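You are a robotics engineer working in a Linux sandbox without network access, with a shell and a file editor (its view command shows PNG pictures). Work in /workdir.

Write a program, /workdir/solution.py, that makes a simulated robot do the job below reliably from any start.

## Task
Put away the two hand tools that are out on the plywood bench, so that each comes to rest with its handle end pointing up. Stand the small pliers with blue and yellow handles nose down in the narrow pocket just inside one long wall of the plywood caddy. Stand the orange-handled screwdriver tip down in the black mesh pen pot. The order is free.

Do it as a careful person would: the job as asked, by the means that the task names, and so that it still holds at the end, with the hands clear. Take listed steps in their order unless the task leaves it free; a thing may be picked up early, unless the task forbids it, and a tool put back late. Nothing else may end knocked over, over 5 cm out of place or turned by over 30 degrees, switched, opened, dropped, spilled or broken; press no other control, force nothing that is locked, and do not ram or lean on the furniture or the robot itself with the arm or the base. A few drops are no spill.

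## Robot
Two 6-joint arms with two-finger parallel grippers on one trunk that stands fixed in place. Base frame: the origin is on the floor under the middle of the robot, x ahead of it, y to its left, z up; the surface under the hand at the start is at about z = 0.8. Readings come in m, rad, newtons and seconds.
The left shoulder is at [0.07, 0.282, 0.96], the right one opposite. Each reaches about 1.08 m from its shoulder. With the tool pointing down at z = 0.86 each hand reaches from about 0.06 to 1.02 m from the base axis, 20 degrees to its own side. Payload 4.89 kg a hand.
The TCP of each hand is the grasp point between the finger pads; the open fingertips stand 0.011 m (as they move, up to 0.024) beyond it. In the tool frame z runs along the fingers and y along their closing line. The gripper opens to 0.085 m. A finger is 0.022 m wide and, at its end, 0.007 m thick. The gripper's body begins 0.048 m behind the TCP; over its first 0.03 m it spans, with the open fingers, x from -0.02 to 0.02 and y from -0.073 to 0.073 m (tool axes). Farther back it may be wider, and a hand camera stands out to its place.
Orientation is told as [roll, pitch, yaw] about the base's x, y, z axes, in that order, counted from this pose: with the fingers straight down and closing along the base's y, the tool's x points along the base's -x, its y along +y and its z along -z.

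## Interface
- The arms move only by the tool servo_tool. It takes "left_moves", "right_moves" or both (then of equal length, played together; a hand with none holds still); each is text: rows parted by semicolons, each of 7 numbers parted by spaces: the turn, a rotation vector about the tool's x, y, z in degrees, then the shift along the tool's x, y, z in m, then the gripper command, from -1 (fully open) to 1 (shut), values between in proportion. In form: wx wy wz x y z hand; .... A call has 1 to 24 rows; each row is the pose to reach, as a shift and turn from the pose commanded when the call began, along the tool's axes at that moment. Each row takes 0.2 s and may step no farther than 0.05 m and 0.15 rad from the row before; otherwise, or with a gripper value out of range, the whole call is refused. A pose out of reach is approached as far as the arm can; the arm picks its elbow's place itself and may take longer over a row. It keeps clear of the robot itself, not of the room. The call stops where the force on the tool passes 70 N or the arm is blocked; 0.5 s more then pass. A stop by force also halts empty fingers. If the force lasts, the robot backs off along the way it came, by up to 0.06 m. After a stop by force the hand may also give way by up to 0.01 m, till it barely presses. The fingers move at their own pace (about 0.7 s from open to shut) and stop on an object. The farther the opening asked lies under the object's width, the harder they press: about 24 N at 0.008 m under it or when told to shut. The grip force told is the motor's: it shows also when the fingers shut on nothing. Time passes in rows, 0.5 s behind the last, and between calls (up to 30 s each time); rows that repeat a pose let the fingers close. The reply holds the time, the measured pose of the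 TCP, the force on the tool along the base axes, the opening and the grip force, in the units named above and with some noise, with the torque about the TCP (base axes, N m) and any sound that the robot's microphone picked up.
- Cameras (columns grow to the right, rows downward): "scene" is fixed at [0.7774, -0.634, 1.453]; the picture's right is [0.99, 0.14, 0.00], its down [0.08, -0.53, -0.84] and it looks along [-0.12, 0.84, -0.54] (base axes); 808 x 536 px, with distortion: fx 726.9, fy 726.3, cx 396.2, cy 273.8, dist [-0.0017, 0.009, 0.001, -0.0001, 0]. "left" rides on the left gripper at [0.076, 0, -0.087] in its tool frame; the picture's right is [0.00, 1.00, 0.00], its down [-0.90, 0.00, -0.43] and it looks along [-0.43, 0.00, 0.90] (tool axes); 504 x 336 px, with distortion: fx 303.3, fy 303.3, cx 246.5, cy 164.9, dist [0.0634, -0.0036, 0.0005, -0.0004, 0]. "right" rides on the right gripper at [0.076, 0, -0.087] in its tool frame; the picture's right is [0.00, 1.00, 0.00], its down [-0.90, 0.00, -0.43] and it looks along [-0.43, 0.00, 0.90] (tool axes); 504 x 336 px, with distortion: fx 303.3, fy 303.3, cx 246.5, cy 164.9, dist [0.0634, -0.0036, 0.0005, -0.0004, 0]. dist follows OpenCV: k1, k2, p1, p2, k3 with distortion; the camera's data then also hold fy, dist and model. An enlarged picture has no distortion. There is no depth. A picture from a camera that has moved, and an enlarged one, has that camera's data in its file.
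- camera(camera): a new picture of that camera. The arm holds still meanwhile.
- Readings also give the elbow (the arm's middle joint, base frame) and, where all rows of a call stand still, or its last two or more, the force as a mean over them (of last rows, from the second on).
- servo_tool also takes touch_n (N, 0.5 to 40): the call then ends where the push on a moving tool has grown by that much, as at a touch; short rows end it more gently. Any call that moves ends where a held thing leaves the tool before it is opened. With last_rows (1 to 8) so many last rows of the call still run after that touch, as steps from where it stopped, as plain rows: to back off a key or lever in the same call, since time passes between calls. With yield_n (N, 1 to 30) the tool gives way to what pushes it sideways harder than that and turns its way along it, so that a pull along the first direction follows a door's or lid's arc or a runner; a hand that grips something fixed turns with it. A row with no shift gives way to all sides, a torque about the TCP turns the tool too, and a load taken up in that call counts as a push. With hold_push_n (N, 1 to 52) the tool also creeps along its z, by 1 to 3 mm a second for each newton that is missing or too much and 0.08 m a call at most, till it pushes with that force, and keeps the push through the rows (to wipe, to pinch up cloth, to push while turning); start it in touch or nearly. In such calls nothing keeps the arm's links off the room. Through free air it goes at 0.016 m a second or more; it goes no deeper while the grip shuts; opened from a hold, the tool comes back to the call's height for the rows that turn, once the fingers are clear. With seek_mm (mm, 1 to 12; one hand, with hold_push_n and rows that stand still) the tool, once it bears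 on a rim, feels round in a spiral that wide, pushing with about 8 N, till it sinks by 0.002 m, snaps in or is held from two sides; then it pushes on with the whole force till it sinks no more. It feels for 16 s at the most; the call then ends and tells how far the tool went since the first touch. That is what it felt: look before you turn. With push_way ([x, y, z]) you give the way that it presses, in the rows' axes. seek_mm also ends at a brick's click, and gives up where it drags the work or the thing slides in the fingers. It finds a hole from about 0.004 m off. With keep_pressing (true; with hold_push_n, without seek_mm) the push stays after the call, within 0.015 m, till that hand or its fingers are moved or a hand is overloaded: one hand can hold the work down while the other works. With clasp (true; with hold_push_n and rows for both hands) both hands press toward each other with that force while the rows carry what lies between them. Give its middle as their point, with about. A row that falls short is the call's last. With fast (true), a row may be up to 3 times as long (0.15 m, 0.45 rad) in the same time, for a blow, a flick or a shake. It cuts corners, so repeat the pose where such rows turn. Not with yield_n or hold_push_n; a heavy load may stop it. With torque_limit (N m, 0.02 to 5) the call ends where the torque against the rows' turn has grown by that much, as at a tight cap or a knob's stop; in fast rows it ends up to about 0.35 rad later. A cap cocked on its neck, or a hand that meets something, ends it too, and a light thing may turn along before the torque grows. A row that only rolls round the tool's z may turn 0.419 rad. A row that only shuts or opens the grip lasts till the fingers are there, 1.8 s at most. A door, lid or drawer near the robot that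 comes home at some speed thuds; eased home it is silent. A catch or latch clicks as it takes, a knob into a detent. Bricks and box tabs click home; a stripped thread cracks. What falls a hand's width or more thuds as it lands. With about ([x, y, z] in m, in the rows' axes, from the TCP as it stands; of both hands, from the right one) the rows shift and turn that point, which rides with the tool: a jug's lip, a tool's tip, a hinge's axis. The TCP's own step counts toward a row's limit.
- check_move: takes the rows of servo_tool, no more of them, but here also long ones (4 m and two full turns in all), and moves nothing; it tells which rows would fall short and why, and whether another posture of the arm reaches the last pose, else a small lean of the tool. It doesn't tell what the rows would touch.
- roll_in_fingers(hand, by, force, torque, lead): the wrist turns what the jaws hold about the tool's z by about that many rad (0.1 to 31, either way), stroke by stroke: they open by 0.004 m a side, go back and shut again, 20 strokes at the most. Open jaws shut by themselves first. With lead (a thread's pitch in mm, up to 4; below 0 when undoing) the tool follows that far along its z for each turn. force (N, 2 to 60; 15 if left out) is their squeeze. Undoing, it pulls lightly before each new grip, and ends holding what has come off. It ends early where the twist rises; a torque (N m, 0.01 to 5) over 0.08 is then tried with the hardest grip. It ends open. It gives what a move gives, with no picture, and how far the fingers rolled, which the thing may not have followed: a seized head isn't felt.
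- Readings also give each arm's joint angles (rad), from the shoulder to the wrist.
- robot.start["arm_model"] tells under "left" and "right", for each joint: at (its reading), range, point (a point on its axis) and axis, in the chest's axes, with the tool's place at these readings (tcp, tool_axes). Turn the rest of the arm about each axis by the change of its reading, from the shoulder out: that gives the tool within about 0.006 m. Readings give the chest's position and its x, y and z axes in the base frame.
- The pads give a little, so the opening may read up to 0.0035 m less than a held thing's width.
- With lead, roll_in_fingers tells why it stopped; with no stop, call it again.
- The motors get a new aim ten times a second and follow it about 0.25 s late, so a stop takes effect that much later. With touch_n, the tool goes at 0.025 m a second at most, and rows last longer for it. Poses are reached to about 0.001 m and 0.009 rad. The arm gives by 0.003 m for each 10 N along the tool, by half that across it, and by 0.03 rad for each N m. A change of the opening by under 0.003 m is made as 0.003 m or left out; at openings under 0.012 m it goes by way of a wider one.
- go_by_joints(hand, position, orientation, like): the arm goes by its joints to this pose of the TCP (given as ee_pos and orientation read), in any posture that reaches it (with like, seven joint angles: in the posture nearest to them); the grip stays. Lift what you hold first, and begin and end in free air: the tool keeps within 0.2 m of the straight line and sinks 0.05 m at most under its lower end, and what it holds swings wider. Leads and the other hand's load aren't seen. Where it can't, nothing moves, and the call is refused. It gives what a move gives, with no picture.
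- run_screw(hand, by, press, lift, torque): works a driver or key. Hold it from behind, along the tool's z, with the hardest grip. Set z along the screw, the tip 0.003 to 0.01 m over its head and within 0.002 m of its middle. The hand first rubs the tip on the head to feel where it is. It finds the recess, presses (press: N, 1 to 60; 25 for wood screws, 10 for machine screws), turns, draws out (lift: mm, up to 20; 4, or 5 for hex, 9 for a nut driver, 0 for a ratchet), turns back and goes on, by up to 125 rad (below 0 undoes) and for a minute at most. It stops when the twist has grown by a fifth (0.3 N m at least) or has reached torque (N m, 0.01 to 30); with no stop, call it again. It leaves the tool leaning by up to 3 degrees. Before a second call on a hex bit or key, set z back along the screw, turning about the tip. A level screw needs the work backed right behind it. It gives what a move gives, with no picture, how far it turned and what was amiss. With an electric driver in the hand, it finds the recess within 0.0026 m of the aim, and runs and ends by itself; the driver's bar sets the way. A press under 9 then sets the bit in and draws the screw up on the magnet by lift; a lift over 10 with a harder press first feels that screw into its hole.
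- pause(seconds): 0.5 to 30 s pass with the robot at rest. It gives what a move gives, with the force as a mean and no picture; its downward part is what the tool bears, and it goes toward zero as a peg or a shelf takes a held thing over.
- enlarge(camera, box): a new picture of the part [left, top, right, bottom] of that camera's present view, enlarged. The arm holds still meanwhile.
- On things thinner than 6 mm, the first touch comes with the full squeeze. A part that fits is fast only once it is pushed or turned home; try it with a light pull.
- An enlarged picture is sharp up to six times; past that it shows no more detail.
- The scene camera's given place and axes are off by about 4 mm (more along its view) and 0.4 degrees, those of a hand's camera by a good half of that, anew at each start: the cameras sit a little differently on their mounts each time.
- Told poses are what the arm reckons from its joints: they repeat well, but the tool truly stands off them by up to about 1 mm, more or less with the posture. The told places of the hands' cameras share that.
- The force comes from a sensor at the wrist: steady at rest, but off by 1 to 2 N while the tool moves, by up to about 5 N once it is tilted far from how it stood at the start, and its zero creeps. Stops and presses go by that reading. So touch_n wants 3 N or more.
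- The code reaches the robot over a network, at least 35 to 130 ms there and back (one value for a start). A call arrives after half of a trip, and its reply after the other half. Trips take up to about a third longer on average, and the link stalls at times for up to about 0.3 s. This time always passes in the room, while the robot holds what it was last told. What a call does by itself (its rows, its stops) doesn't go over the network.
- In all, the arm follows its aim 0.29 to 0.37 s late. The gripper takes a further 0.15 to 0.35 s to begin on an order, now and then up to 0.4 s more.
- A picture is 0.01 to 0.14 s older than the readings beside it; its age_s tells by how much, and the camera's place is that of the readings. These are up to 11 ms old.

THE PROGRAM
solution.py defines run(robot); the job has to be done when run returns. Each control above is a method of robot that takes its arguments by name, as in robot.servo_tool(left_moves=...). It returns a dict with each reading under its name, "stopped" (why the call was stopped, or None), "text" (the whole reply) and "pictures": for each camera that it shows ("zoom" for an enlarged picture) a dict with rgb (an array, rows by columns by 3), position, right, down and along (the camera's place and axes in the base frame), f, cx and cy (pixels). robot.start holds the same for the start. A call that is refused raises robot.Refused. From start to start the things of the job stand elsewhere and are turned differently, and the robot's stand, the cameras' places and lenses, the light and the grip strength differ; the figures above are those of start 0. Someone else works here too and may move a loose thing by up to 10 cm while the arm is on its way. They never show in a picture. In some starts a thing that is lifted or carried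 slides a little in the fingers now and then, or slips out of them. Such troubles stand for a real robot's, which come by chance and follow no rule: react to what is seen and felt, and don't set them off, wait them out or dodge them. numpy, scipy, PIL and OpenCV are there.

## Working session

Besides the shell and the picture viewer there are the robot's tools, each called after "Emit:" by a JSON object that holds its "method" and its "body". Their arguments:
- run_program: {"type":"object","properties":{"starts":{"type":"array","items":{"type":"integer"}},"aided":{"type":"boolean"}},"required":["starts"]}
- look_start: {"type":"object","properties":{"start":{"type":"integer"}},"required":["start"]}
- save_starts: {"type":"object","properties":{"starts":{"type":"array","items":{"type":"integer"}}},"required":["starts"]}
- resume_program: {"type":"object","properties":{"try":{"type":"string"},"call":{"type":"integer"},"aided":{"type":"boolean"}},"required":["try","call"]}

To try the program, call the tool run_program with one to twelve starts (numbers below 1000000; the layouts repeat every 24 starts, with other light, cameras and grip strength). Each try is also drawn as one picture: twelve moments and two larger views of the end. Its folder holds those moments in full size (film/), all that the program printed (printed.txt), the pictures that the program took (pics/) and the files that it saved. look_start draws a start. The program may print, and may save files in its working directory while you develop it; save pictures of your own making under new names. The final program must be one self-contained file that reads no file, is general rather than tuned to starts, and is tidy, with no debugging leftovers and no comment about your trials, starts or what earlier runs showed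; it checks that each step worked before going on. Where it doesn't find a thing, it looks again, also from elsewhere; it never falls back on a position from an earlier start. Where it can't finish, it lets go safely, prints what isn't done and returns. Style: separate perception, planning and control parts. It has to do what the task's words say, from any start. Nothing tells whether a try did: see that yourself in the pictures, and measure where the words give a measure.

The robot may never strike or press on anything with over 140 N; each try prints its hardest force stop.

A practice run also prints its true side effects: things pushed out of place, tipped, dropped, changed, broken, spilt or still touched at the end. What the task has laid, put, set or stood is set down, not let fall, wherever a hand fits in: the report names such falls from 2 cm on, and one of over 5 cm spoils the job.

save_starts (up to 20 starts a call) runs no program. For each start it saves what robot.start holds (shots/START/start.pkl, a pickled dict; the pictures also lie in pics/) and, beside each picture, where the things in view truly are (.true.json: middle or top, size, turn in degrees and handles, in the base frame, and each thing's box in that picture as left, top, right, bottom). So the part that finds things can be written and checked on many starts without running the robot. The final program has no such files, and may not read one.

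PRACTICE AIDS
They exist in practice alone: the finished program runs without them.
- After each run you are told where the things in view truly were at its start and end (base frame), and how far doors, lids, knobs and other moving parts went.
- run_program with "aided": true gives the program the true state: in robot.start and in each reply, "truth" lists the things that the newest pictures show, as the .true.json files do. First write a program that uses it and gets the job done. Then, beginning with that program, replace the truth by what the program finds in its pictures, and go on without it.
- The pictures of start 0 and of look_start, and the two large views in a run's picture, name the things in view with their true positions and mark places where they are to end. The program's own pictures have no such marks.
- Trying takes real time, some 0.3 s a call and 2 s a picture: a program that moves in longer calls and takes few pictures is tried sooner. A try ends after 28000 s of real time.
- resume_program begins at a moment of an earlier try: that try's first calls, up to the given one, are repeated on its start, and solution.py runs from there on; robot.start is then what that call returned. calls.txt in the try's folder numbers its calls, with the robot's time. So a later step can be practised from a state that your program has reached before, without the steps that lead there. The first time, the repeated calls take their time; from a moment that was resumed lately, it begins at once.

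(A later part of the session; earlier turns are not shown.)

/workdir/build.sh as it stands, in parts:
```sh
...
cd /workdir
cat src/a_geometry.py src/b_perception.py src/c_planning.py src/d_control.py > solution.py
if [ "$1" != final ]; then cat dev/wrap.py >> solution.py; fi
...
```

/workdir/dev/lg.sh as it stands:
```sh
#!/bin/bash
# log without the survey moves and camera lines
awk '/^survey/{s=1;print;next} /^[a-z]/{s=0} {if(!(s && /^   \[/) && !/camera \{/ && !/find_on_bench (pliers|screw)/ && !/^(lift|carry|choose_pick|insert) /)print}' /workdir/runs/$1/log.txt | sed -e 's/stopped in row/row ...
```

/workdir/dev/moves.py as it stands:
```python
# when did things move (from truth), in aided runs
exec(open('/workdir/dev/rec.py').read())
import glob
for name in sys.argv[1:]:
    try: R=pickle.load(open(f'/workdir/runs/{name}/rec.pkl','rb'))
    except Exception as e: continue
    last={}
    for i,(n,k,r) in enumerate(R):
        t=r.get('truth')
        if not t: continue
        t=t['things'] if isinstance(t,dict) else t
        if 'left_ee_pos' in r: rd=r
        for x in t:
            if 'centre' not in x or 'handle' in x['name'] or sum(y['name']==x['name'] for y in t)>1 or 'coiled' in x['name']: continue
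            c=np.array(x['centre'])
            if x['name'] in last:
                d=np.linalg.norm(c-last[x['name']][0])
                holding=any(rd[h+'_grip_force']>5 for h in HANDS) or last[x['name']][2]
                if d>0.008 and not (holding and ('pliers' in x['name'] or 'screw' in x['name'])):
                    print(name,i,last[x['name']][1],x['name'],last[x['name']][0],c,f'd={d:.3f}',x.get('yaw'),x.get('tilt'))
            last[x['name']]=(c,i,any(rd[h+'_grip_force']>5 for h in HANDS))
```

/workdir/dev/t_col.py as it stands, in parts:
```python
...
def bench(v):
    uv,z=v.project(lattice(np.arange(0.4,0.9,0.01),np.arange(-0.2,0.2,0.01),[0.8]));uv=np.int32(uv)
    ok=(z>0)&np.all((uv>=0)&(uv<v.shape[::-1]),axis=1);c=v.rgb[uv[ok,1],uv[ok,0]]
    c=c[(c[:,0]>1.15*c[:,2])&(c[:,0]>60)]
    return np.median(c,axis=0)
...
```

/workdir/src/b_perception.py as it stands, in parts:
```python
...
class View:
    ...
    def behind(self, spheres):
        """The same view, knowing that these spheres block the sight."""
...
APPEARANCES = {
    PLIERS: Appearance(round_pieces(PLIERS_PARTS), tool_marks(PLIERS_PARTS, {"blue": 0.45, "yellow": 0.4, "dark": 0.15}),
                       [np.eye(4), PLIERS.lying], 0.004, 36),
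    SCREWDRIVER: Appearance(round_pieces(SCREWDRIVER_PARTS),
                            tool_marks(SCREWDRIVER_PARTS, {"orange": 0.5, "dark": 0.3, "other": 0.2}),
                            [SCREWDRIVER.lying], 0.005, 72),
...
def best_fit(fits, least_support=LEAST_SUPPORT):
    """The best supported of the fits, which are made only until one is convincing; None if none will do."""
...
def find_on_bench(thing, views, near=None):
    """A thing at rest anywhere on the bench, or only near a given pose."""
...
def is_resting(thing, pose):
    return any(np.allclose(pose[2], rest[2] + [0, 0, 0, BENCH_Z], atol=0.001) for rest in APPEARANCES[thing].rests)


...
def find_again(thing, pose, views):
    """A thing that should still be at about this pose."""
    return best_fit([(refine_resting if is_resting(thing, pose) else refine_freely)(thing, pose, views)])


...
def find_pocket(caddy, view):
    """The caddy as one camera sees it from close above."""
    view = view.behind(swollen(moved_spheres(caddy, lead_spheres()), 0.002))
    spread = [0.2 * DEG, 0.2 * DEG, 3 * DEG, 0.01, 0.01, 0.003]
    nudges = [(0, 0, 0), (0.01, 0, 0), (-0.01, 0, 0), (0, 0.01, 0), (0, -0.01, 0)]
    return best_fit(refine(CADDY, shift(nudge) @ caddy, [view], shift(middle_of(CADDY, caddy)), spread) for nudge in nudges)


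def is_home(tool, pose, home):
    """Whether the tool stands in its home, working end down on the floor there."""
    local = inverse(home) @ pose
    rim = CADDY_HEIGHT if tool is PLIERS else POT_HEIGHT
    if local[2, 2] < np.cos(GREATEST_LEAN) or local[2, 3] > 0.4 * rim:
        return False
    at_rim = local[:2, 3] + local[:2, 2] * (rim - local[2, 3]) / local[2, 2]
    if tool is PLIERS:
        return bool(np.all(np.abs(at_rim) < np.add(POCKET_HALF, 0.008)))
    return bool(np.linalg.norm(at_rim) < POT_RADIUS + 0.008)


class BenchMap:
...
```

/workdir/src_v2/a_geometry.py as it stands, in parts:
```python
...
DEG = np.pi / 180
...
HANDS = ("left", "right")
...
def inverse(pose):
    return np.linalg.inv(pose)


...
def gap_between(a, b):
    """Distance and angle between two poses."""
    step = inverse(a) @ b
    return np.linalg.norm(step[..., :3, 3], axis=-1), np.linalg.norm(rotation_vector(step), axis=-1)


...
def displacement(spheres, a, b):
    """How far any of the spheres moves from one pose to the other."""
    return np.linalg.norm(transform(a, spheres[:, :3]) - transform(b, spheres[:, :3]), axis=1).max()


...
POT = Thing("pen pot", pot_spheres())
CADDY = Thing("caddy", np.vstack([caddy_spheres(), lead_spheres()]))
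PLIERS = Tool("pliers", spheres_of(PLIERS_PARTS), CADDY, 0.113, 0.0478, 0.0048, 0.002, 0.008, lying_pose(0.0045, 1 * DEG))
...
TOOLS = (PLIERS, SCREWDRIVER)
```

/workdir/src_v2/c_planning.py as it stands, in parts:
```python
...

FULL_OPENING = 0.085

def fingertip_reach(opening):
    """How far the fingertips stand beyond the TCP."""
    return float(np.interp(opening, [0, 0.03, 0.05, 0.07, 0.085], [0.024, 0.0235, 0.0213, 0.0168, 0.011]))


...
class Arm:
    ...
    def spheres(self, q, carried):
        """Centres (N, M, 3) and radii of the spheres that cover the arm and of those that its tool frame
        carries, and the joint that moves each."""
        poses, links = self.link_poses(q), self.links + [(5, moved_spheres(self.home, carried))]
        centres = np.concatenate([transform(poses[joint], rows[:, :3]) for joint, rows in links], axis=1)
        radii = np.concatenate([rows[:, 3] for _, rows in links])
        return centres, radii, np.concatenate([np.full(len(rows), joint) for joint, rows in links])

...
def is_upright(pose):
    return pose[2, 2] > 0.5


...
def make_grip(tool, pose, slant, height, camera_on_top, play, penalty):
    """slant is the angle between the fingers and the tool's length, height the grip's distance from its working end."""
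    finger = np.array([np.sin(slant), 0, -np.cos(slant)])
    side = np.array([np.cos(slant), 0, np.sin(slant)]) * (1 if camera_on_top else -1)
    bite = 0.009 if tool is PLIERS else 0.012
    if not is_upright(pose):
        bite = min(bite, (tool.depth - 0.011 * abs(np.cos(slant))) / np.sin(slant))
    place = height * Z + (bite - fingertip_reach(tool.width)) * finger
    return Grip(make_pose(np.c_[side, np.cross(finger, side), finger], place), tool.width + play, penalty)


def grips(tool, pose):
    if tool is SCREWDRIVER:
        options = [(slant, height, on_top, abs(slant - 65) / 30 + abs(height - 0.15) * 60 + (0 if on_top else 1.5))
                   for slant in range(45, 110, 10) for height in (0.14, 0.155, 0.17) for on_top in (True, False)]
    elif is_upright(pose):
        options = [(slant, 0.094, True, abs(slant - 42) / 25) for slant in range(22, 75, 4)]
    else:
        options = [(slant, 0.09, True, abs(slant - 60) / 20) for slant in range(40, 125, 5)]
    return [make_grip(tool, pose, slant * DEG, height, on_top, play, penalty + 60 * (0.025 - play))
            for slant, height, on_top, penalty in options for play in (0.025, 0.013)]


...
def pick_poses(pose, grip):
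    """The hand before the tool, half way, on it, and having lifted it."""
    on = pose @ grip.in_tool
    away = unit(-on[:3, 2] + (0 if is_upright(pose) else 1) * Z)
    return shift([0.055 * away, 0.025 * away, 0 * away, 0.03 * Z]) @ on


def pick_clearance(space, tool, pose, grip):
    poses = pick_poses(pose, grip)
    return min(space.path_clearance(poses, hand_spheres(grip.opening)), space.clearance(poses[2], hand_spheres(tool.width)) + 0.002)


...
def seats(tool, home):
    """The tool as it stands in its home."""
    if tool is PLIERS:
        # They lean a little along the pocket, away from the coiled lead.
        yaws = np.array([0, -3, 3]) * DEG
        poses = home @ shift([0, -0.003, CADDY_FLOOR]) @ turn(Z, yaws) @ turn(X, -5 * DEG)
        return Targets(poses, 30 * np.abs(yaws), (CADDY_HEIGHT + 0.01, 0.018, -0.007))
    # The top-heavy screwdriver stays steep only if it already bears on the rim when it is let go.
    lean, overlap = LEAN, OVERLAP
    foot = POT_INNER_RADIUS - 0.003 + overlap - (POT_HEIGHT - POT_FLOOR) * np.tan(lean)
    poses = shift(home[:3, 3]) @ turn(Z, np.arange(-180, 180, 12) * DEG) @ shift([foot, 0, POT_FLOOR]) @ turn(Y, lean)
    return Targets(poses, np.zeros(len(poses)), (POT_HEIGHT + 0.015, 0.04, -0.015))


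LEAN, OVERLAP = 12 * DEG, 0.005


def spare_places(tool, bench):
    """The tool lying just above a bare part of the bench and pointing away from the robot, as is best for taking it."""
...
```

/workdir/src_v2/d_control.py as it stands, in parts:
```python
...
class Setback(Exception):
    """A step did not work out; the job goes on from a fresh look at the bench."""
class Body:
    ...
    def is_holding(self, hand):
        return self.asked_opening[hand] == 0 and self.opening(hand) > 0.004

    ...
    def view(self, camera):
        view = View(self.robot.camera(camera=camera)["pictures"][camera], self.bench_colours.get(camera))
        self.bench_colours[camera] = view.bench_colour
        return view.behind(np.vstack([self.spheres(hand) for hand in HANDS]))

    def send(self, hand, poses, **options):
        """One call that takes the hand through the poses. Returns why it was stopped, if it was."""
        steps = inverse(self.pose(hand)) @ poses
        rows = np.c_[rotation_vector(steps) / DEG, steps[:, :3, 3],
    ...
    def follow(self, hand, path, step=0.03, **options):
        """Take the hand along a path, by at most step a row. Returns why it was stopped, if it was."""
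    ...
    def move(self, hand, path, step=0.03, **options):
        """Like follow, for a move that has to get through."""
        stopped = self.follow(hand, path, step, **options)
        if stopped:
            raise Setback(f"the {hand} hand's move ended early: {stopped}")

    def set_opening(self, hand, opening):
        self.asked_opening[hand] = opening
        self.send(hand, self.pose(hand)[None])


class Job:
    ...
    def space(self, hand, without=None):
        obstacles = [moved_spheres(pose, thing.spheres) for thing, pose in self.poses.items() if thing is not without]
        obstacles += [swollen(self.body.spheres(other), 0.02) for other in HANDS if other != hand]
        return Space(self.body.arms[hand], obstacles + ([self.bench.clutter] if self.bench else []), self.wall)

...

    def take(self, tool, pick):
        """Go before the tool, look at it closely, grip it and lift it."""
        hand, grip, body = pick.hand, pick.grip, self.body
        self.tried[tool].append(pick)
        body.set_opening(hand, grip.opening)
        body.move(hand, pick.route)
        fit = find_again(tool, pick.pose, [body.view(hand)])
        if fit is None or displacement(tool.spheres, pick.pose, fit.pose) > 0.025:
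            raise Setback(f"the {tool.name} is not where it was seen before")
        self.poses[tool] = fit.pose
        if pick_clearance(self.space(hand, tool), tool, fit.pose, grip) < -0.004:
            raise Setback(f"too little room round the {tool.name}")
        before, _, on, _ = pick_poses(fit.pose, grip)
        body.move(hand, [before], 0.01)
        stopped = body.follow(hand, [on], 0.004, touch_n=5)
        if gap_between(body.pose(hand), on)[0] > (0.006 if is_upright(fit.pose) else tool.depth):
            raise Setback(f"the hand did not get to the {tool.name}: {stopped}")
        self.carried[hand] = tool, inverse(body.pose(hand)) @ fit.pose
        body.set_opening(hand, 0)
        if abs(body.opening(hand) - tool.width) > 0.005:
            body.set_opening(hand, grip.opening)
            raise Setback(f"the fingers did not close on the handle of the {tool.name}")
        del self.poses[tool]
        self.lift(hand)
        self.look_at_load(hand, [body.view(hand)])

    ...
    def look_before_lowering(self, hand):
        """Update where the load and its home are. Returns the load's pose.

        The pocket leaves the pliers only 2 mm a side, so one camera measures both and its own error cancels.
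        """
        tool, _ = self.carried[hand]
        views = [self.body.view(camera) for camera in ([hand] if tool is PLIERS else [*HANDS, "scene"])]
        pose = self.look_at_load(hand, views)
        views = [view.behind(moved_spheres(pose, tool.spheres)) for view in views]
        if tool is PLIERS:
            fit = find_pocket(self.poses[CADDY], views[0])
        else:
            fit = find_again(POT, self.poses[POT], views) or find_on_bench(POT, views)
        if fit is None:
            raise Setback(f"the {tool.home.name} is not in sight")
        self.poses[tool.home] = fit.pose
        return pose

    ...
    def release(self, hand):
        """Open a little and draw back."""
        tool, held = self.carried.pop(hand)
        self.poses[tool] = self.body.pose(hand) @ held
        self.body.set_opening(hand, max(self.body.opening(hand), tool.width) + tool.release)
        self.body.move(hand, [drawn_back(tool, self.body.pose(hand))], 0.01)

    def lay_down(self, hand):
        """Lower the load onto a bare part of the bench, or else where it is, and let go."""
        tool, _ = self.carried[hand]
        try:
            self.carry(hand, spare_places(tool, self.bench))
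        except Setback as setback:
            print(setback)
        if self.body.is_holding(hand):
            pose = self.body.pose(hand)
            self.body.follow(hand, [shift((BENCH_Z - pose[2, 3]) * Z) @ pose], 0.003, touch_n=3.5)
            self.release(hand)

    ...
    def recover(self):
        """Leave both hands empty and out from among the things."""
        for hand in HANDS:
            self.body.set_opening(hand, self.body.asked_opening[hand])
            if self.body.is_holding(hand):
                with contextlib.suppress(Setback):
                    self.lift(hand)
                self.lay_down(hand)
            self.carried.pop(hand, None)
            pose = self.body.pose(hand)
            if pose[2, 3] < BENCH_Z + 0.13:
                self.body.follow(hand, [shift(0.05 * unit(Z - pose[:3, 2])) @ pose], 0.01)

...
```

```bash
cd /workdir && python - <<'E'
def sub(f,a,b,n=1):
    s=open(f).read(); assert s.count(a)>=1,(f,a); open(f,'w').write(s.replace(a,b) if n==0 else s.replace(a,b,n))
B='src/b_perception.py';C='src/c_planning.py';D='src/d_control.py'
sub(B,'''    return best_fit([(refine_resting if is_resting(thing, pose) else refine_freely)(thing, pose, views)])
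''','''    fit = (refine_resting if is_resting(thing, pose) else refine_freely)(thing, pose, views)
    return best_fit([fit], APPEARANCES[thing].least_support)


def find_moved(thing, pose, views):
    """A thing that was at this pose, even if someone has moved it along the bench."""
    return find_again(thing, pose, views) or find_on_bench(thing, views, pose)
''')
sub(C,'''        bite = min(bite, (tool.depth - 0.011 * abs(np.cos(slant))) / np.sin(slant))
''','''        # Above the bench only the pads' lower corners meet the tool, so these are put at the wanted height.
        half, sine, cosine = FINGER_WIDTH / 2, np.sin(slant), np.cos(slant)
        bite = min(bite, (tool.depth - half * abs(cosine)) / sine)
        height -= np.sign(cosine) * max(half / sine - bite / abs(cosine), 0) / 2
''')
sub(C,'FULL_OPENING = 0.085','FULL_OPENING, FINGER_WIDTH = 0.085, 0.022')
sub(C,'''        options = [(slant, 0.09, True, abs(slant - 60) / 20) for slant in range(40, 125, 5)]''',
 '''        options = [(slant, 0.086, True, abs(slant - 68) / 20) for slant in range(43, 125, 5)]''')
sub(C,'''    lean, overlap = LEAN, OVERLAP
''','''    lean, overlap = 12 * DEG, 0.002
''')
sub(C,'''

LEAN, OVERLAP = 12 * DEG, 0.005
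''','')
sub(D,'''    def take(self, tool, pick):
        """Go before the tool, look at it closely, grip it and lift it."""
        hand, grip, body = pick.hand, pick.grip, self.body
        self.tried[tool].append(pick)
        body.set_opening(hand, grip.opening)
        body.move(hand, pick.route)
        fit = find_again(tool, pick.pose, [body.view(hand)])
        if fit is None or displacement(tool.spheres, pick.pose, fit.pose) > 0.025:
            raise Setback(f"the {tool.name} is not where it was seen before")
        self.poses[tool] = fit.pose
        if pick_clearance(self.space(hand, tool), tool, fit.pose, grip) < -0.004:
            raise Setback(f"too little room round the {tool.name}")
        before, _, on, _ = pick_poses(fit.pose, grip)
        body.move(hand, [before], 0.01)
        stopped = body.follow(hand, [on], 0.004, touch_n=5)
        if gap_between(body.pose(hand), on)[0] > (0.006 if is_upright(fit.pose) else tool.depth):
            raise Setback(f"the hand did not get to the {tool.name}: {stopped}")
        self.carried[hand] = tool, inverse(body.pose(hand)) @ fit.pose
        body.set_opening(hand, 0)
''','''    def look_before_gripping(self, hand, tool, tolerance):
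        """Update where the tool and the things round it are. Returns the tool's pose as this hand's camera sees it."""
        views = self.body.views()
        for thing in self.poses.keys() - {tool}:
            if fit := find_moved(thing, self.poses[thing], list(views.values())):
                self.poses[thing] = fit.pose
        fit = find_again(tool, self.poses[tool], [views[hand]])
        if fit is None or displacement(tool.spheres, self.poses[tool], fit.pose) > tolerance:
            raise Setback(f"the {tool.name} is not where it was seen before")
        self.poses[tool] = fit.pose
        return fit.pose

    def take(self, tool, pick):
        """Go before the tool, put the fingers round it, grip it and lift it."""
        hand, grip, body = pick.hand, pick.grip, self.body
        self.poses[tool] = pick.pose
        self.tried[tool].append(pick)
        body.set_opening(hand, grip.opening)
        body.move(hand, pick.route)
        pose = self.look_before_gripping(hand, tool, 0.025)
        if pick_clearance(self.space(hand, tool), tool, pose, grip) < -0.004:
            raise Setback(f"too little room round the {tool.name}")
        before, _, on, _ = pick_poses(pose, grip)
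        body.move(hand, [before], 0.01)
        stopped = body.follow(hand, [on], 0.004, touch_n=5)
        if gap_between(body.pose(hand), on)[0] > (0.006 if is_upright(pose) else tool.depth):
            raise Setback(f"the hand did not get to the {tool.name}: {stopped}")
        self.carried[hand] = tool, inverse(body.pose(hand)) @ self.look_before_gripping(hand, tool, 0.015)
        body.set_opening(hand, 0)
''')
sub(D,'''        return view.behind(np.vstack([self.spheres(hand) for hand in HANDS]))
''','''        return view.behind(np.vstack([self.spheres(hand) for hand in HANDS]))

    def views(self):
        return {camera: self.view(camera) for camera in (*HANDS, "scene")}
''')
sub(D,'''        views = [self.body.view(camera) for camera in ([hand] if tool is PLIERS else [*HANDS, "scene"])]
''','''        views = [self.body.view(hand)] if tool is PLIERS else list(self.body.views().values())
''')
sub(D,'''        if tool is PLIERS:
            fit = find_pocket(self.poses[CADDY], views[0])
        else:
            fit = find_again(POT, self.poses[POT], views) or find_on_bench(POT, views)
''','''        fit = find_pocket(self.poses[CADDY], views[0]) if tool is PLIERS else find_moved(POT, self.poses[POT], views)
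''')
sub(D,'''        """Open a little and draw back."""
        tool, held = self.carried.pop(hand)
''','''        """Let the load settle, open a little and draw back."""
        self.body.wait(1.0)
        tool, held = self.carried.pop(hand)
''')
sub(D,'''    def set_opening(self, hand, opening):''','''    def wait(self, seconds):
        self.readings = self.robot.pause(seconds=seconds)

    def set_opening(self, hand, opening):''')
sub(D,'''            self.body.set_opening(hand, self.body.asked_opening[hand])
            if self.body.is_holding(hand):''','''            if self.body.is_holding(hand):''')
sub(D,'''        """Leave both hands empty and out from among the things."""
''','''        """Leave both hands empty and out from among the things."""
        self.body.wait(1.0)
''')
E
grep -n "keys() - {tool}" src/d_control.py; sed -i 's/for thing in self.poses.keys() - {tool}:/for thing, pose in self.poses.items():/; s/if fit := find_moved(thing, self.poses\[thing\], list(views.values())):/if thing is not tool and (fit := find_moved(thing, pose, list(views.values()))):/' src/d_control.py; ./build.sh; python - <<'E'
exec(open('/workdir/dev/load.py').read())
for tool in TOOLS:
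    for g in grips(tool,tool.lying)[::(2 if tool is PLIERS else 12)]:
        f=g.in_tool[:3,2];tip=g.in_tool[:3,3]+f*fingertip_reach(tool.width)
        print(tool.name,round(np.degrees(np.arctan2(f[0],-f[2]))),tip.round(4))
E
```

```text
151:        for thing in self.poses.keys() - {tool}:
built
pliers 43 [-0.0032  0.      0.0782]
pliers 48 [-0.0026  0.      0.0783]
pliers 53 [-0.0018  0.      0.0786]
pliers 58 [-0.001  0.     0.079]
pliers 63 [-0.0002  0.      0.0797]
pliers 68 [0.0007 0.     0.0808]
pliers 73 [0.0016 0.     0.0826]
pliers 78 [0.0025 0.     0.0855]
pliers 83 [0.0035 0.     0.0856]
pliers 88 [0.0044 0.     0.0858]
pliers 93 [0.0042 0.     0.0862]
pliers 98 [0.0033 0.     0.0865]
pliers 103 [0.0023 0.     0.0869]
pliers 108 [0.0014 0.     0.0899]
pliers 113 [0.0005 0.     0.0915]
pliers 118 [-0.0004  0.      0.0925]
pliers 123 [-0.0012  0.      0.0931]
screwdriver 45 [0.0047 0.     0.1322]
screwdriver 55 [0.0062 0.     0.1355]
screwdriver 65 [0.0079 0.     0.1363]
screwdriver 75 [0.0097 0.     0.1374]
screwdriver 85 [0.0115 0.     0.139 ]
screwdriver 95 [0.0115 0.     0.141 ]
screwdriver 105 [0.0097 0.     0.1426]
```

Emit:
{"method": "run_program", "body": {"starts": [26,30,32,34,36,37,38,40,41,42,44,47], "aided": true}}

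```text
start 26: the program ran to its end; ended at 222 s after 118 calls; force stops 0; side effects: none; picture: runs/014_start26/film.png
truly, at the start (base frame, m): small pliers middle [0.689, -0.119, 0.856], turned 101.0 degrees; front pocket of the caddy top [0.917, 0.018, 0.804], turned -90.0 degrees; cross screwdriver middle [0.745, 0.036, 0.815], turned 63.0 degrees; pen pot middle [0.791, -0.134, 0.849], turned 97.0 degrees; pliers handle middle [0.694, -0.141, 0.872], turned to 0.0 degrees (shut 0.0, open 28.0); laptop lid middle [0.554, -0.337, 0.813], turned to -0.0 degrees (shut 0.0, open 125.0); laptop middle [0.554, -0.337, 0.805], turned -90.0 degrees; sponge middle [0.66, 0.28, 0.816]; full white filament spool middle [0.92, 0.37, 1.273], turned -90.0 degrees
truly, at the end (base frame, m): small pliers middle [0.919, 0.029, 0.86], turned 90.0 degrees; front pocket of the caddy top [0.917, 0.018, 0.804], turned -90.0 degrees; cross screwdriver middle [0.803, -0.181, 0.906], turned 110.0 degrees; pen pot middle [0.796, -0.151, 0.849], turned 100.0 degrees; laptop lid middle [0.554, -0.337, 0.813], turned to -0.0 degrees (shut 0.0, open 125.0); laptop middle [0.554, -0.337, 0.805], turned -90.0 degrees
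truly, parts that move: pliers handle turns from 0 (shut) to 28 (open) degrees: 0 at the start, 0 to 0 on the way, 0 at the end; laptop lid turns from 0 (shut) to 125 (open) degrees: -0 at the start, -0 to -0 on the way, -0 at the end
the left hand's move ended early: stopped in row 6 (left hand): the held thing left the tool; the commanded pose is now the measured one
Done: the pliers in the caddy.
Done: the screwdriver in the pen pot.

start 30: the program ran to its end; ended at 171 s after 89 calls; force stops 0; side effects: none; picture: runs/014_start30/film.png
truly, at the start (base frame, m): small pliers middle [0.774, -0.062, 0.856], turned 134.0 degrees; front pocket of the caddy top [0.917, 0.018, 0.804], turned -90.0 degrees; cross screwdriver middle [0.564, 0.064, 0.815], turned 12.0 degrees; pen pot middle [0.825, 0.045, 0.849], turned 73.0 degrees; laptop lid middle [0.554, -0.337, 0.813], turned to -0.0 degrees (shut 0.0, open 125.0); laptop middle [0.554, -0.337, 0.805], turned -90.0 degrees; pliers handle middle [0.79, -0.078, 0.872], turned to 0.0 degrees (shut 0.0, open 28.0); sponge middle [0.66, 0.28, 0.816]; full white filament spool middle [0.92, 0.37, 1.273], turned -90.0 degrees
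truly, at the end (base frame, m): small pliers middle [0.918, 0.027, 0.859], turned 91.0 degrees; front pocket of the caddy top [0.917, 0.016, 0.804], turned -90.0 degrees; cross screwdriver middle [0.856, 0.022, 0.906], turned 142.0 degrees; pen pot middle [0.831, 0.04, 0.849], turned 77.0 degrees; laptop lid middle [0.554, -0.337, 0.813], turned to -0.0 degrees (shut 0.0, open 125.0); laptop middle [0.554, -0.337, 0.805], turned -90.0 degrees
truly, parts that move: laptop lid turns from 0 (shut) to 125 (open) degrees: -0 at the start, -0 to -0 on the way, -0 at the end; pliers handle turns from 0 (shut) to 28 (open) degrees: 0 at the start, 0 to 0 on the way, 0 at the end
Done: the pliers in the caddy.
Done: the screwdriver in the pen pot.

start 32: the program ran to its end; ended at 172 s after 84 calls; force stops 0; side effects: none; picture: runs/014_start32/film.png
truly, at the start (base frame, m): small pliers middle [0.549, 0.009, 0.856], turned -65.0 degrees; front pocket of the caddy top [0.917, 0.018, 0.804], turned -90.0 degrees; cross screwdriver middle [0.538, 0.201, 0.815], turned 7.0 degrees; pen pot middle [0.835, -0.085, 0.849], turned 173.0 degrees; pliers handle middle [0.539, 0.029, 0.872], turned to 0.0 degrees (shut 0.0, open 28.0); laptop lid middle [0.554, -0.337, 0.813], turned to -0.0 degrees (shut 0.0, open 125.0); sponge middle [0.66, 0.28, 0.816]; full white filament spool middle [0.92, 0.37, 1.273], turned -90.0 degrees
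truly, at the end (base frame, m): small pliers middle [0.918, 0.012, 0.861], turned -90.0 degrees; front pocket of the caddy top [0.917, 0.018, 0.804], turned -90.0 degrees; cross screwdriver middle [0.452, 0.187, 0.815], turned 6.0 degrees; pen pot middle [0.835, -0.085, 0.849], turned 173.0 degrees; laptop lid middle [0.554, -0.337, 0.813], turned to -0.0 degrees (shut 0.0, open 125.0); laptop middle [0.554, -0.337, 0.805], turned -90.0 degrees
truly, parts that move: pliers handle turns from 0 (shut) to 28 (open) degrees: 0 at the start, 0 to 0 on the way, 0 at the end; laptop lid turns from 0 (shut) to 125 (open) degrees: -0 at the start, -0 to -0 on the way, -0 at the end
the screwdriver is not where it was seen before
Done: the pliers in the caddy.
NOT done: the screwdriver in the pen pot.

start 34: the program ran to its end; ended at 171 s after 89 calls; force stops 0; side effects: none; picture: runs/014_start34/film.png
truly, at the start (base frame, m): small pliers middle [0.693, -0.024, 0.856], turned -168.0 degrees; front pocket of the caddy top [0.967, 0.018, 0.804], turned -90.0 degrees; cross screwdriver middle [0.712, 0.118, 0.815], turned 28.0 degrees; pen pot middle [0.698, -0.11, 0.849], turned 5.0 degrees; sponge middle [0.71, 0.28, 0.816]; pliers handle middle [0.715, -0.019, 0.872], turned to 0.0 degrees (shut 0.0, open 28.0)
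truly, at the end (base frame, m): small pliers middle [0.967, 0.029, 0.859], turned 90.0 degrees; front pocket of the caddy top [0.967, 0.018, 0.804], turned -90.0 degrees; cross screwdriver middle [0.765, -0.14, 0.905], turned 121.0 degrees; pen pot middle [0.751, -0.112, 0.849], turned 3.0 degrees; laptop lid middle [0.604, -0.336, 0.813], turned to -0.0 degrees (shut 0.0, open 125.0); laptop middle [0.604, -0.336, 0.805], turned -90.0 degrees
truly, parts that move: pliers handle turns from 0 (shut) to 28 (open) degrees: 0 at the start, 0 to 0 on the way, 0 at the end; laptop lid turns from 0 (shut) to 125 (open) degrees: -0 at the start, -0 to -0 on the way, -0 at the end
Done: the pliers in the caddy.
Done: the screwdriver in the pen pot.

start 36: the program ran to its end; ended at 179 s after 92 calls; force stops 0; side effects: none; picture: runs/014_start36/film.png
truly, at the start (base frame, m): small pliers middle [0.608, -0.129, 0.856], turned 120.0 degrees; front pocket of the caddy top [0.917, -0.032, 0.804], turned -90.0 degrees; cross screwdriver middle [0.778, 0.14, 0.815], turned -170.0 degrees; pen pot middle [0.826, -0.12, 0.849], turned 96.0 degrees; pliers handle middle [0.619, -0.149, 0.872], turned to 0.0 degrees (shut 0.0, open 28.0); laptop lid middle [0.554, -0.387, 0.813], turned to -0.0 degrees (shut 0.0, open 125.0); laptop middle [0.554, -0.387, 0.805], turned -90.0 degrees
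truly, at the end (base frame, m): small pliers middle [0.916, -0.021, 0.859], turned 90.0 degrees; front pocket of the caddy top [0.917, -0.032, 0.804], turned -90.0 degrees; cross screwdriver middle [0.86, -0.138, 0.905], turned 165.0 degrees; pen pot middle [0.831, -0.123, 0.849], turned 95.0 degrees; laptop lid middle [0.554, -0.387, 0.813], turned to -0.0 degrees (shut 0.0, open 125.0); laptop middle [0.554, -0.387, 0.805], turned -90.0 degrees
truly, parts that move: pliers handle turns from 0 (shut) to 28 (open) degrees: 0 at the start, 0 to 0 on the way, 0 at the end; laptop lid turns from 0 (shut) to 125 (open) degrees: -0 at the start, -0 to -0 on the way, -0 at the end; spray cleaner trigger turns from 0 (shut) to 20 (open) degrees: -0 at the start, -0 to -0 on the way, -0 at the end
Done: the pliers in the caddy.
Done: the screwdriver in the pen pot.

start 37: the program ran to its end; ended at 205 s after 104 calls; force stops 0; side effects: none; picture: runs/014_start37/film.png
truly, at the start (base frame, m): small pliers middle [0.466, 0.177, 0.856], turned -43.0 degrees; front pocket of the caddy top [0.917, 0.068, 0.804], turned -90.0 degrees; cross screwdriver middle [0.809, 0.188, 0.815], turned 88.0 degrees; pen pot middle [0.776, -0.081, 0.849], turned 125.0 degrees; laptop lid middle [0.554, -0.287, 0.813], turned to -0.0 degrees (shut 0.0, open 125.0); laptop middle [0.554, -0.287, 0.805], turned -90.0 degrees; sponge middle [0.66, 0.33, 0.816]; full white filament spool middle [0.92, 0.42, 1.273], turned -90.0 degrees; pliers handle middle [0.449, 0.192, 0.872], turned to 0.0 degrees (shut 0.0, open 28.0); used print sheet middle [0.718, 0.525, 0.801], turned -90.0 degrees; glue stick middle [0.86, 0.35, 0.848], turned -90.0 degrees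; spray cleaner trigger middle [0.943, 0.61, 1.025], turned to -0.0 degrees (shut 0.0, open 20.0); beaker of water middle [0.9, 0.435, 0.847], turned -90.0 degrees
truly, at the end (base frame, m): small pliers middle [0.918, 0.062, 0.861], turned -90.0 degrees; front pocket of the caddy top [0.917, 0.068, 0.804], turned -90.0 degrees; cross screwdriver middle [0.793, -0.11, 0.905], turned 119.0 degrees; pen pot middle [0.777, -0.083, 0.849], turned 123.0 degrees; laptop lid middle [0.554, -0.287, 0.813], turned to -0.0 degrees (shut 0.0, open 125.0); laptop middle [0.554, -0.287, 0.805], turned -90.0 degrees
truly, parts that move: laptop lid turns from 0 (shut) to 125 (open) degrees: -0 at the start, -0 to -0 on the way, -0 at the end; pliers handle turns from 0 (shut) to 28 (open) degrees: 0 at the start, 0 to 0 on the way, 0 at the end; spray cleaner trigger turns from 0 (shut) to 20 (open) degrees: -0 at the start, -0 to -0 on the way, -0 at the end
the screwdriver is not where it was seen before
Done: the pliers in the caddy.
Done: the screwdriver in the pen pot.

start 38: the program ran to its end; ended at 169 s after 88 calls; force stops 0; side effects: none; picture: runs/014_start38/film.png
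truly, at the start (base frame, m): small pliers middle [0.54, -0.046, 0.856], turned 97.0 degrees; front pocket of the caddy top [0.967, 0.018, 0.804], turned -90.0 degrees; cross screwdriver middle [0.67, 0.069, 0.815], turned 42.0 degrees; pen pot middle [0.795, -0.094, 0.849], turned -93.0 degrees; pliers handle middle [0.543, -0.068, 0.872], turned to 0.0 degrees (shut 0.0, open 28.0); laptop lid middle [0.604, -0.337, 0.813], turned to -0.0 degrees (shut 0.0, open 125.0); laptop middle [0.604, -0.337, 0.805], turned -90.0 degrees; sponge middle [0.71, 0.28, 0.816]
truly, at the end (base frame, m): small pliers middle [0.968, 0.029, 0.859], turned 90.0 degrees; front pocket of the caddy top [0.967, 0.018, 0.804], turned -90.0 degrees; cross screwdriver middle [0.817, -0.122, 0.905], turned 138.0 degrees; pen pot middle [0.798, -0.099, 0.849], turned -92.0 degrees; laptop lid middle [0.604, -0.337, 0.813], turned to -0.0 degrees (shut 0.0, open 125.0); laptop middle [0.604, -0.337, 0.805], turned -90.0 degrees
truly, parts that move: pliers handle turns from 0 (shut) to 28 (open) degrees: 0 at the start, 0 to 0 on the way, 0 at the end; laptop lid turns from 0 (shut) to 125 (open) degrees: -0 at the start, -0 to -0 on the way, -0 at the end
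Done: the pliers in the caddy.
Done: the screwdriver in the pen pot.

start 40: the program ran to its end; ended at 207 s after 110 calls; force stops 0; side effects: none; picture: runs/014_start40/film.png
truly, at the start (base frame, m): small pliers middle [0.582, 0.074, 0.856], turned 71.0 degrees; cross screwdriver middle [0.769, 0.029, 0.815], turned -57.0 degrees; pen pot middle [0.564, -0.101, 0.849], turned -23.0 degrees; sponge middle [0.66, 0.28, 0.816]; laptop lid middle [0.554, -0.337, 0.813], turned to -0.0 degrees (shut 0.0, open 125.0); full white filament spool middle [0.92, 0.37, 1.273], turned -90.0 degrees; pliers handle middle [0.575, 0.053, 0.872], turned to 0.0 degrees (shut 0.0, open 28.0); used print sheet middle [0.718, 0.475, 0.801], turned -90.0 degrees; glue stick middle [0.86, 0.3, 0.848], turned -90.0 degrees
truly, at the end (base frame, m): small pliers middle [0.918, 0.029, 0.86], turned 90.0 degrees; front pocket of the caddy top [0.917, 0.018, 0.804], turned -90.0 degrees; cross screwdriver middle [0.529, -0.093, 0.905], turned -12.0 degrees; pen pot middle [0.559, -0.099, 0.849], turned -19.0 degrees; laptop lid middle [0.554, -0.337, 0.813], turned to -0.0 degrees (shut 0.0, open 125.0); laptop middle [0.554, -0.337, 0.805], turned -90.0 degrees
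truly, parts that move: laptop lid turns from 0 (shut) to 125 (open) degrees: -0 at the start, -0 to -0 on the way, -0 at the end; pliers handle turns from 0 (shut) to 28 (open) degrees: 0 at the start, 0 to 0.1 on the way, 0 at the end
the right hand's move ended early: stopped in row 5 (right hand): the held thing left the tool; the commanded pose is now the measured one
Done: the pliers in the caddy.
Done: the screwdriver in the pen pot.

start 41: the program ran to its end; ended at 217 s after 114 calls; force stops 0; side effects: none; picture: runs/014_start41/film.png
truly, at the start (base frame, m): small pliers middle [0.563, 0.051, 0.856], turned -41.0 degrees; front pocket of the caddy top [0.967, 0.018, 0.804], turned -90.0 degrees; cross screwdriver middle [0.716, 0.003, 0.815], turned 23.0 degrees; pen pot middle [0.83, -0.151, 0.849], turned 46.0 degrees; laptop lid middle [0.604, -0.337, 0.813], turned to -0.0 degrees (shut 0.0, open 125.0); laptop middle [0.604, -0.337, 0.805], turned -90.0 degrees; pliers handle middle [0.546, 0.066, 0.872], turned to 0.0 degrees (shut 0.0, open 28.0); sponge middle [0.71, 0.28, 0.816]
truly, at the end (base frame, m): small pliers middle [0.968, 0.029, 0.86], turned 90.0 degrees; front pocket of the caddy top [0.967, 0.018, 0.804], turned -90.0 degrees; cross screwdriver middle [0.847, -0.18, 0.905], turned 119.0 degrees; pen pot middle [0.831, -0.154, 0.849], turned 47.0 degrees; laptop lid middle [0.604, -0.337, 0.813], turned to -0.0 degrees (shut 0.0, open 125.0); laptop middle [0.604, -0.337, 0.805], turned -90.0 degrees
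truly, parts that move: laptop lid turns from 0 (shut) to 125 (open) degrees: -0 at the start, -0 to -0 on the way, -0 at the end; pliers handle turns from 0 (shut) to 28 (open) degrees: 0 at the start, 0 to 0 on the way, 0 at the end
the left hand's move ended early: stopped in row 5 (left hand): the held thing left the tool; the commanded pose is now the measured one
Done: the pliers in the caddy.
Done: the screwdriver in the pen pot.

start 42: the program ran to its end; ended at 222 s after 110 calls; force stops 0; side effects: none; picture: runs/014_start42/film.png
truly, at the start (base frame, m): small pliers middle [0.751, 0.162, 0.856], turned 63.0 degrees; front pocket of the caddy top [1.017, 0.068, 0.804], turned -90.0 degrees; cross screwdriver middle [0.67, 0.092, 0.815], turned -8.0 degrees; pen pot middle [0.756, -0.056, 0.849], turned -10.0 degrees; laptop lid middle [0.654, -0.287, 0.813], turned to -0.0 degrees (shut 0.0, open 125.0); laptop middle [0.654, -0.287, 0.805], turned -90.0 degrees; pliers handle middle [0.741, 0.142, 0.872], turned to 0.0 degrees (shut 0.0, open 28.0)
truly, at the end (base frame, m): small pliers middle [1.018, 0.079, 0.86], turned 90.0 degrees; front pocket of the caddy top [1.017, 0.068, 0.804], turned -90.0 degrees; cross screwdriver middle [0.786, -0.032, 0.905], turned -161.0 degrees; pen pot middle [0.761, -0.054, 0.849], turned -9.0 degrees
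truly, parts that move: laptop lid turns from 0 (shut) to 125 (open) degrees: -0 at the start, -0 to -0 on the way, -0 at the end; pliers handle turns from 0 (shut) to 28 (open) degrees: 0 at the start, 0 to 0 on the way, 0 at the end
the screwdriver is not where it was seen before
Done: the pliers in the caddy.
Done: the screwdriver in the pen pot.

start 44: the program ran to its end; ended at 217 s after 111 calls; force stops 0; side effects: none; picture: runs/014_start44/film.png
truly, at the start (base frame, m): small pliers middle [0.541, 0.186, 0.856], turned 108.0 degrees; front pocket of the caddy top [1.017, 0.068, 0.804], turned -90.0 degrees; cross screwdriver middle [0.604, 0.128, 0.815], turned -79.0 degrees; pen pot middle [0.927, 0.044, 0.849], turned -130.0 degrees; pliers handle middle [0.548, 0.165, 0.872], turned to 0.0 degrees (shut 0.0, open 28.0); sponge middle [0.76, 0.33, 0.816]; laptop lid middle [0.654, -0.286, 0.813], turned to -0.0 degrees (shut 0.0, open 125.0); laptop middle [0.654, -0.286, 0.805], turned -90.0 degrees; used print sheet middle [0.818, 0.525, 0.801], turned -90.0 degrees; full white filament spool middle [1.02, 0.42, 1.273], turned -90.0 degrees
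truly, at the end (base frame, m): small pliers middle [1.017, 0.079, 0.86], turned 90.0 degrees; front pocket of the caddy top [1.017, 0.068, 0.804], turned -90.0 degrees; cross screwdriver middle [0.964, 0.052, 0.905], turned -166.0 degrees; pen pot middle [0.934, 0.046, 0.849], turned -132.0 degrees
truly, parts that move: pliers handle turns from 0 (shut) to 28 (open) degrees: 0 at the start, 0 to 0 on the way, 0 at the end; laptop lid turns from 0 (shut) to 125 (open) degrees: -0 at the start, -0 to -0 on the way, -0 at the end
the right hand's move ended early: stopped in row 6 (right hand): the held thing left the tool; the commanded pose is now the measured one
Done: the pliers in the caddy.
Done: the screwdriver in the pen pot.

start 47: the program ran to its end; ended at 165 s after 85 calls; force stops 0; side effects: none; picture: runs/014_start47/film.png
truly, at the start (base frame, m): small pliers middle [0.514, 0.044, 0.856], turned 28.0 degrees; front pocket of the caddy top [0.967, 0.018, 0.804], turned -90.0 degrees; cross screwdriver middle [0.708, 0.128, 0.815], turned 3.0 degrees; pen pot middle [0.746, -0.019, 0.849], turned 52.0 degrees; pliers handle middle [0.494, 0.033, 0.872], turned to 0.0 degrees (shut 0.0, open 28.0); sponge middle [0.71, 0.28, 0.816]; laptop lid middle [0.604, -0.336, 0.813], turned to -0.0 degrees (shut 0.0, open 125.0); used print sheet middle [0.768, 0.475, 0.801], turned -90.0 degrees; laptop middle [0.604, -0.336, 0.805], turned -90.0 degrees; full white filament spool middle [0.97, 0.37, 1.273], turned -90.0 degrees; glue stick middle [0.91, 0.3, 0.848], turned -90.0 degrees
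truly, at the end (base frame, m): small pliers middle [0.967, 0.012, 0.861], turned -90.0 degrees; front pocket of the caddy top [0.967, 0.018, 0.804], turned -90.0 degrees; cross screwdriver middle [0.768, 0.009, 0.905], turned -132.0 degrees; pen pot middle [0.749, -0.016, 0.849], turned 54.0 degrees; laptop lid middle [0.604, -0.336, 0.813], turned to -0.0 degrees (shut 0.0, open 125.0); laptop middle [0.604, -0.336, 0.805], turned -90.0 degrees
truly, parts that move: pliers handle turns from 0 (shut) to 28 (open) degrees: 0 at the start, 0 to 0 on the way, 0 at the end; laptop lid turns from 0 (shut) to 125 (open) degrees: -0 at the start, -0 to -0 on the way, -0 at the end
Done: the pliers in the caddy.
Done: the screwdriver in the pen pot.
```

```bash
cd /workdir && dev/lg.sh 014_start32 | sed -n '/^release/,$p'; echo ======; dev/lg.sh 014_start26 | tail -32; python dev/moves.py $(ls runs | grep -E '^(014)') | cut -c1-150 | head -40
```

```text
release ['left']
 [32] pause {'seconds': 1.0}
 [33] t=59.7 left rows=1 pos=[0.9097 0.0246 0.9073] open=0.0555 F=[-1.0, -0.9, 1.9] 
 [34] t=62.0 left rows=8 pos=[0.8822 0.0279 0.9486] open=0.0555 F=[-1.2, -0.7, 0.8] 
survey []
 find_on_bench caddy: sup=0.51 ext=12.60 [0.9149 0.0182 0.8 ] z[ 0. -0. 1.] y[0.007 1. 0. ] (1.3s)
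 find_tool screwdriver: sup=0.78 ext=2.14 [0.6385 0.2089 0.8155] z[-0.996 -0.087 0. ] y[ 0.087 -0.996 -0. ] (1.4s)
 find_tool pliers: sup=0.74 ext=0.95 [0.9187 0.0249 0.8 ] z[0. 0. 1.] y[-0.04 0.999 -0. ] (1.3s)
 find_on_bench pen pot: sup=0.59 ext=2.74 [ 0.8336 -0.0867 0.8 ] z[-0. -0. 1.] y[-0.053 0.999 0. ]
 pick right cost=1.39 pen=0.30 open=0.058 grip=[-0.0131 0. 0.1611] z[ 0.906 0. -0.423] y[ 0. -1. 0.] (2.5s)
take ['screwdriver']
 [47] t=92.2 right rows=1 pos=[ 0.4342 -0.3398 1.2126] open=0.058 F=[-0.7, 1.2, 0.0] 
 [48] t=97.7 right rows=24 pos=[0.4983 0.1536 0.9094] open=0.0583 F=[-1.3, -0.5, 0.2] 
 [49] t=99.2 right rows=4 pos=[0.4661 0.194 0.8828] open=0.0583 F=[-0.8, -0.2, 0.3] 
 find_again caddy: sup=0.53 ext=5.06 [0.9134 0.0196 0.8 ] z[0. 0. 1.] y[ 0.004 1. -0. ]
 find_again pliers: sup=0.49 ext=0.74 [0.9153 0.0293 0.8 ] z[0. 0. 1.] y[-0.016 1. -0. ]
 find_again pen pot: sup=0.63 ext=1.12 [ 0.8327 -0.0845 0.8 ] z[-0. -0. 1.] y[-0.078 0.997 0. ]
 find_again screwdriver: None
 SETBACK in take: the screwdriver is not where it was seen before
recover []
 [53] pause {'seconds': 1.0}
 [54] t=103.8 right rows=8 pos=[0.4551 0.1932 0.9313] open=0.0583 F=[-0.8, -0.5, -0.4] 
survey []
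 find_on_bench caddy: sup=0.52 ext=12.51 [0.9149 0.0181 0.8 ] z[ 0. -0. 1.] y[0.007 1. 0. ] (1.3s)
 find_tool screwdriver: sup=0.47 ext=0.53 [0.8751 0.7226 0.7549] z[-0.336 -0.841 0.424] y[ 0.387 -0.533 -0.752] (2.0s)
 find_tool pliers: sup=0.75 ext=0.94 [0.9186 0.0251 0.8 ] z[0. 0. 1.] y[ 0.023 -1. 0. ] (1.3s)
 find_on_bench pen pot: sup=0.58 ext=2.81 [ 0.8335 -0.0867 0.8 ] z[-0. -0. 1.] y[-0.086 0.996 0. ] (1.0s)
 no pick
 no pick
survey []
 find_on_bench caddy: sup=0.51 ext=12.60 [0.9149 0.0179 0.8 ] z[ 0. -0. 1.] y[0.006 1. 0. ] (1.5s)
 find_tool screwdriver: sup=0.44 ext=0.55 [0.8755 0.7196 0.7539] z[-0.34 -0.833 0.436] y[ 0.678 -0.539 -0.5 ] (2.1s)
 find_tool pliers: sup=0.74 ext=0.95 [0.9195 0.0247 0.8 ] z[0. 0. 1.] y[ 0.02 -1. 0. ] (1.6s)
 find_on_bench pen pot: sup=0.59 ext=2.77 [ 0.8336 -0.0869 0.8 ] z[-0. -0. 1.] y[-0.09 0.996 0. ] (1.1s)
 no pick
 no pick
survey []
 find_on_bench caddy: sup=0.52 ext=12.61 [0.9151 0.0178 0.8 ] z[ 0. -0. 1.] y[0.006 1. 0. ] (1.3s)
 find_tool screwdriver: sup=0.51 ext=0.50 [0.8704 0.7062 0.7598] z[-0.334 -0.836 0.436] y[0.061 0.443 0.895] (1.7s)
 find_tool pliers: sup=0.72 ext=0.96 [0.9191 0.0245 0.8 ] z[0. 0. 1.] y[ 0.025 -1. 0. ] (1.5s)
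 find_on_bench pen pot: sup=0.59 ext=2.79 [ 0.8338 -0.0868 0.8 ] z[-0. -0. 1.] y[-0.052 0.999 0. ] (1.1s)
======
 find_again screwdriver: sup=0.90 ext=0.51 [0.791 0.1093 0.8155] z[-0.279 -0.96 0. ] y[ 0.96 -0.279 0. ]
 [82] t=155.9 left rows=3 pos=[ 0.7465 -0.0434 0.8819] open=0.0581 F=[0.1, -0.3, 1.2] 
 [83] t=159.8 left rows=16 pos=[ 0.7472 -0.0401 0.8272] open=0.0581 F=[0.2, -0.2, 0.6] 
 find_again caddy: sup=0.54 ext=4.11 [0.9138 0.0101 0.8 ] z[0. 0. 1.] y[ 0.003 1. -0. ]
 find_again pliers: sup=0.61 ext=0.49 [0.9186 0.0143 0.8 ] z[0. 0. 1.] y[ 0.021 1. -0. ]
 find_again pen pot: sup=0.55 ext=0.55 [ 0.789 -0.138 0.8 ] z[-0. -0. 1.] y[-0.06 0.998 0. ]
 find_again screwdriver: sup=0.86 ext=0.40 [0.7909 0.1094 0.8155] z[-0.28 -0.96 0. ] y[ 0.96 -0.28 0. ]
 [87] t=162.1 left rows=1 pos=[ 0.7473 -0.0402 0.8276] open=0.034 F=[0.0, 0.0, 1.4] 
 [88] t=164.0 left rows=6 pos=[ 0.7472 -0.0402 0.8572] open=0.034 F=[0.2, -0.7, -0.4] 
 find_in_hand screwdriver: sup=0.85 ext=0.40 [0.7952 0.1078 0.8371] z[-0.321 -0.946 0.043] y[ 0.946 -0.322 -0.035]
 route clear=True gap=0.022 q0=[0.45 0.95 0.9 1.83 1.66 1.74] q1=[0.34 0.93 1.03 3.02 0.75 2.79]
 [90] t=168.7 left rows=17 pos=[ 0.8006 -0.1714 1.0748] open=0.034 F=[3.0, -0.5, -5.3] 
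 carried to 9
 find_in_hand screwdriver: sup=0.70 ext=0.72 [ 0.7892 -0.1486 0.9173] z[ 0.077 -0.229 0.97 ] y[ 0.99 0.131 -0.048]
 find_again pen pot: sup=0.54 ext=0.56 [ 0.7878 -0.1394 0.8 ] z[-0. -0. 1.] y[0.009 1. 0. ]
 [94] t=174.7 left rows=20 pos=[ 0.7999 -0.1737 1.0038] open=0.0337 F=[3.6, -0.6, -5.1] 
 find_in_hand screwdriver: sup=0.68 ext=0.82 [ 0.7943 -0.1551 0.8446] z[ 0.058 -0.193 0.98 ] y[0.902 0.431 0.032] (1.1s)
 find_again pen pot: sup=0.61 ext=0.78 [ 0.7905 -0.1433 0.8 ] z[-0. 0. 1.] y[0.232 0.973 0. ]
 [98] t=177.9 left rows=5 pos=[ 0.8032 -0.1779 1.0056] open=0.0337 F=[2.9, -0.1, -5.5] 
 find_in_hand screwdriver: sup=0.66 ext=0.80 [ 0.7938 -0.1613 0.8466] z[ 0.069 -0.188 0.98 ] y[ 0.972 0.233 -0.024]
 find_again pen pot: sup=0.54 ext=0.53 [ 0.789 -0.1466 0.8 ] z[-0. -0. 1.] y[0.122 0.992 0. ]
 [102] t=184.6 left rows=24 pos=[ 0.802 -0.1803 0.9796] open=0.0337 F=[2.7, 0.0, -4.7] 
 [103] t=188.1 left rows=22 pos=[ 0.8016 -0.1811 0.9627] open=0.0337 F=[3.2, -0.7, -2.9] stop=row 15: TOUCH
release ['left']
 [104] pause {'seconds': 1.0}
 [105] t=191.0 left rows=1 pos=[ 0.8016 -0.1811 0.9627] open=0.0495 F=[3.0, -0.6, -4.0] 
 [106] t=193.4 left rows=8 pos=[ 0.7795 -0.1392 0.9784] open=0.0495 F=[3.4, -1.0, -4.7] 
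survey []
 find_on_bench caddy: sup=0.48 ext=12.83 [0.9119 0.014 0.8 ] z[0. 0. 1.] y[ 0.004 1. -0. ] (1.4s)
 find_tool screwdriver: sup=0.60 ext=2.04 [ 0.7954 -0.1712 0.8014] z[ 0.067 -0.166 0.984] y[0.551 0.828 0.102] (1.8s)
 find_tool pliers: sup=0.75 ext=0.98 [0.9158 0.0223 0.8 ] z[0. 0. 1.] y[-0.032 0.999 -0. ] (1.2s)
 find_on_bench pen pot: sup=0.65 ext=2.12 [ 0.7912 -0.1527 0.8 ] z[-0. 0. 1.] y[ 0.042 0.999 -0. ]
014_start32 49 48 cross screwdriver [0.538 0.201 0.815] [0.473 0.19  0.815] d=0.066 6.0 0
014_start32 51 50 cross screwdriver [0.47  0.189 0.815] [0.453 0.187 0.815] d=0.017 6.0 1
014_start34 13 12 pen pot [ 0.698 -0.11   0.849] [ 0.748 -0.109  0.849] d=0.050 5.0 0
014_start37 48 47 cross screwdriver [0.809 0.188 0.815] [0.846 0.151 0.815] d=0.052 88.0 0
014_start41 39 38 cross screwdriver [0.716 0.003 0.815] [ 0.677 -0.078  0.815] d=0.090 22.0 0
014_start42 51 50 cross screwdriver [0.67  0.092 0.815] [0.701 0.149 0.812] d=0.065 -9.0 101
```

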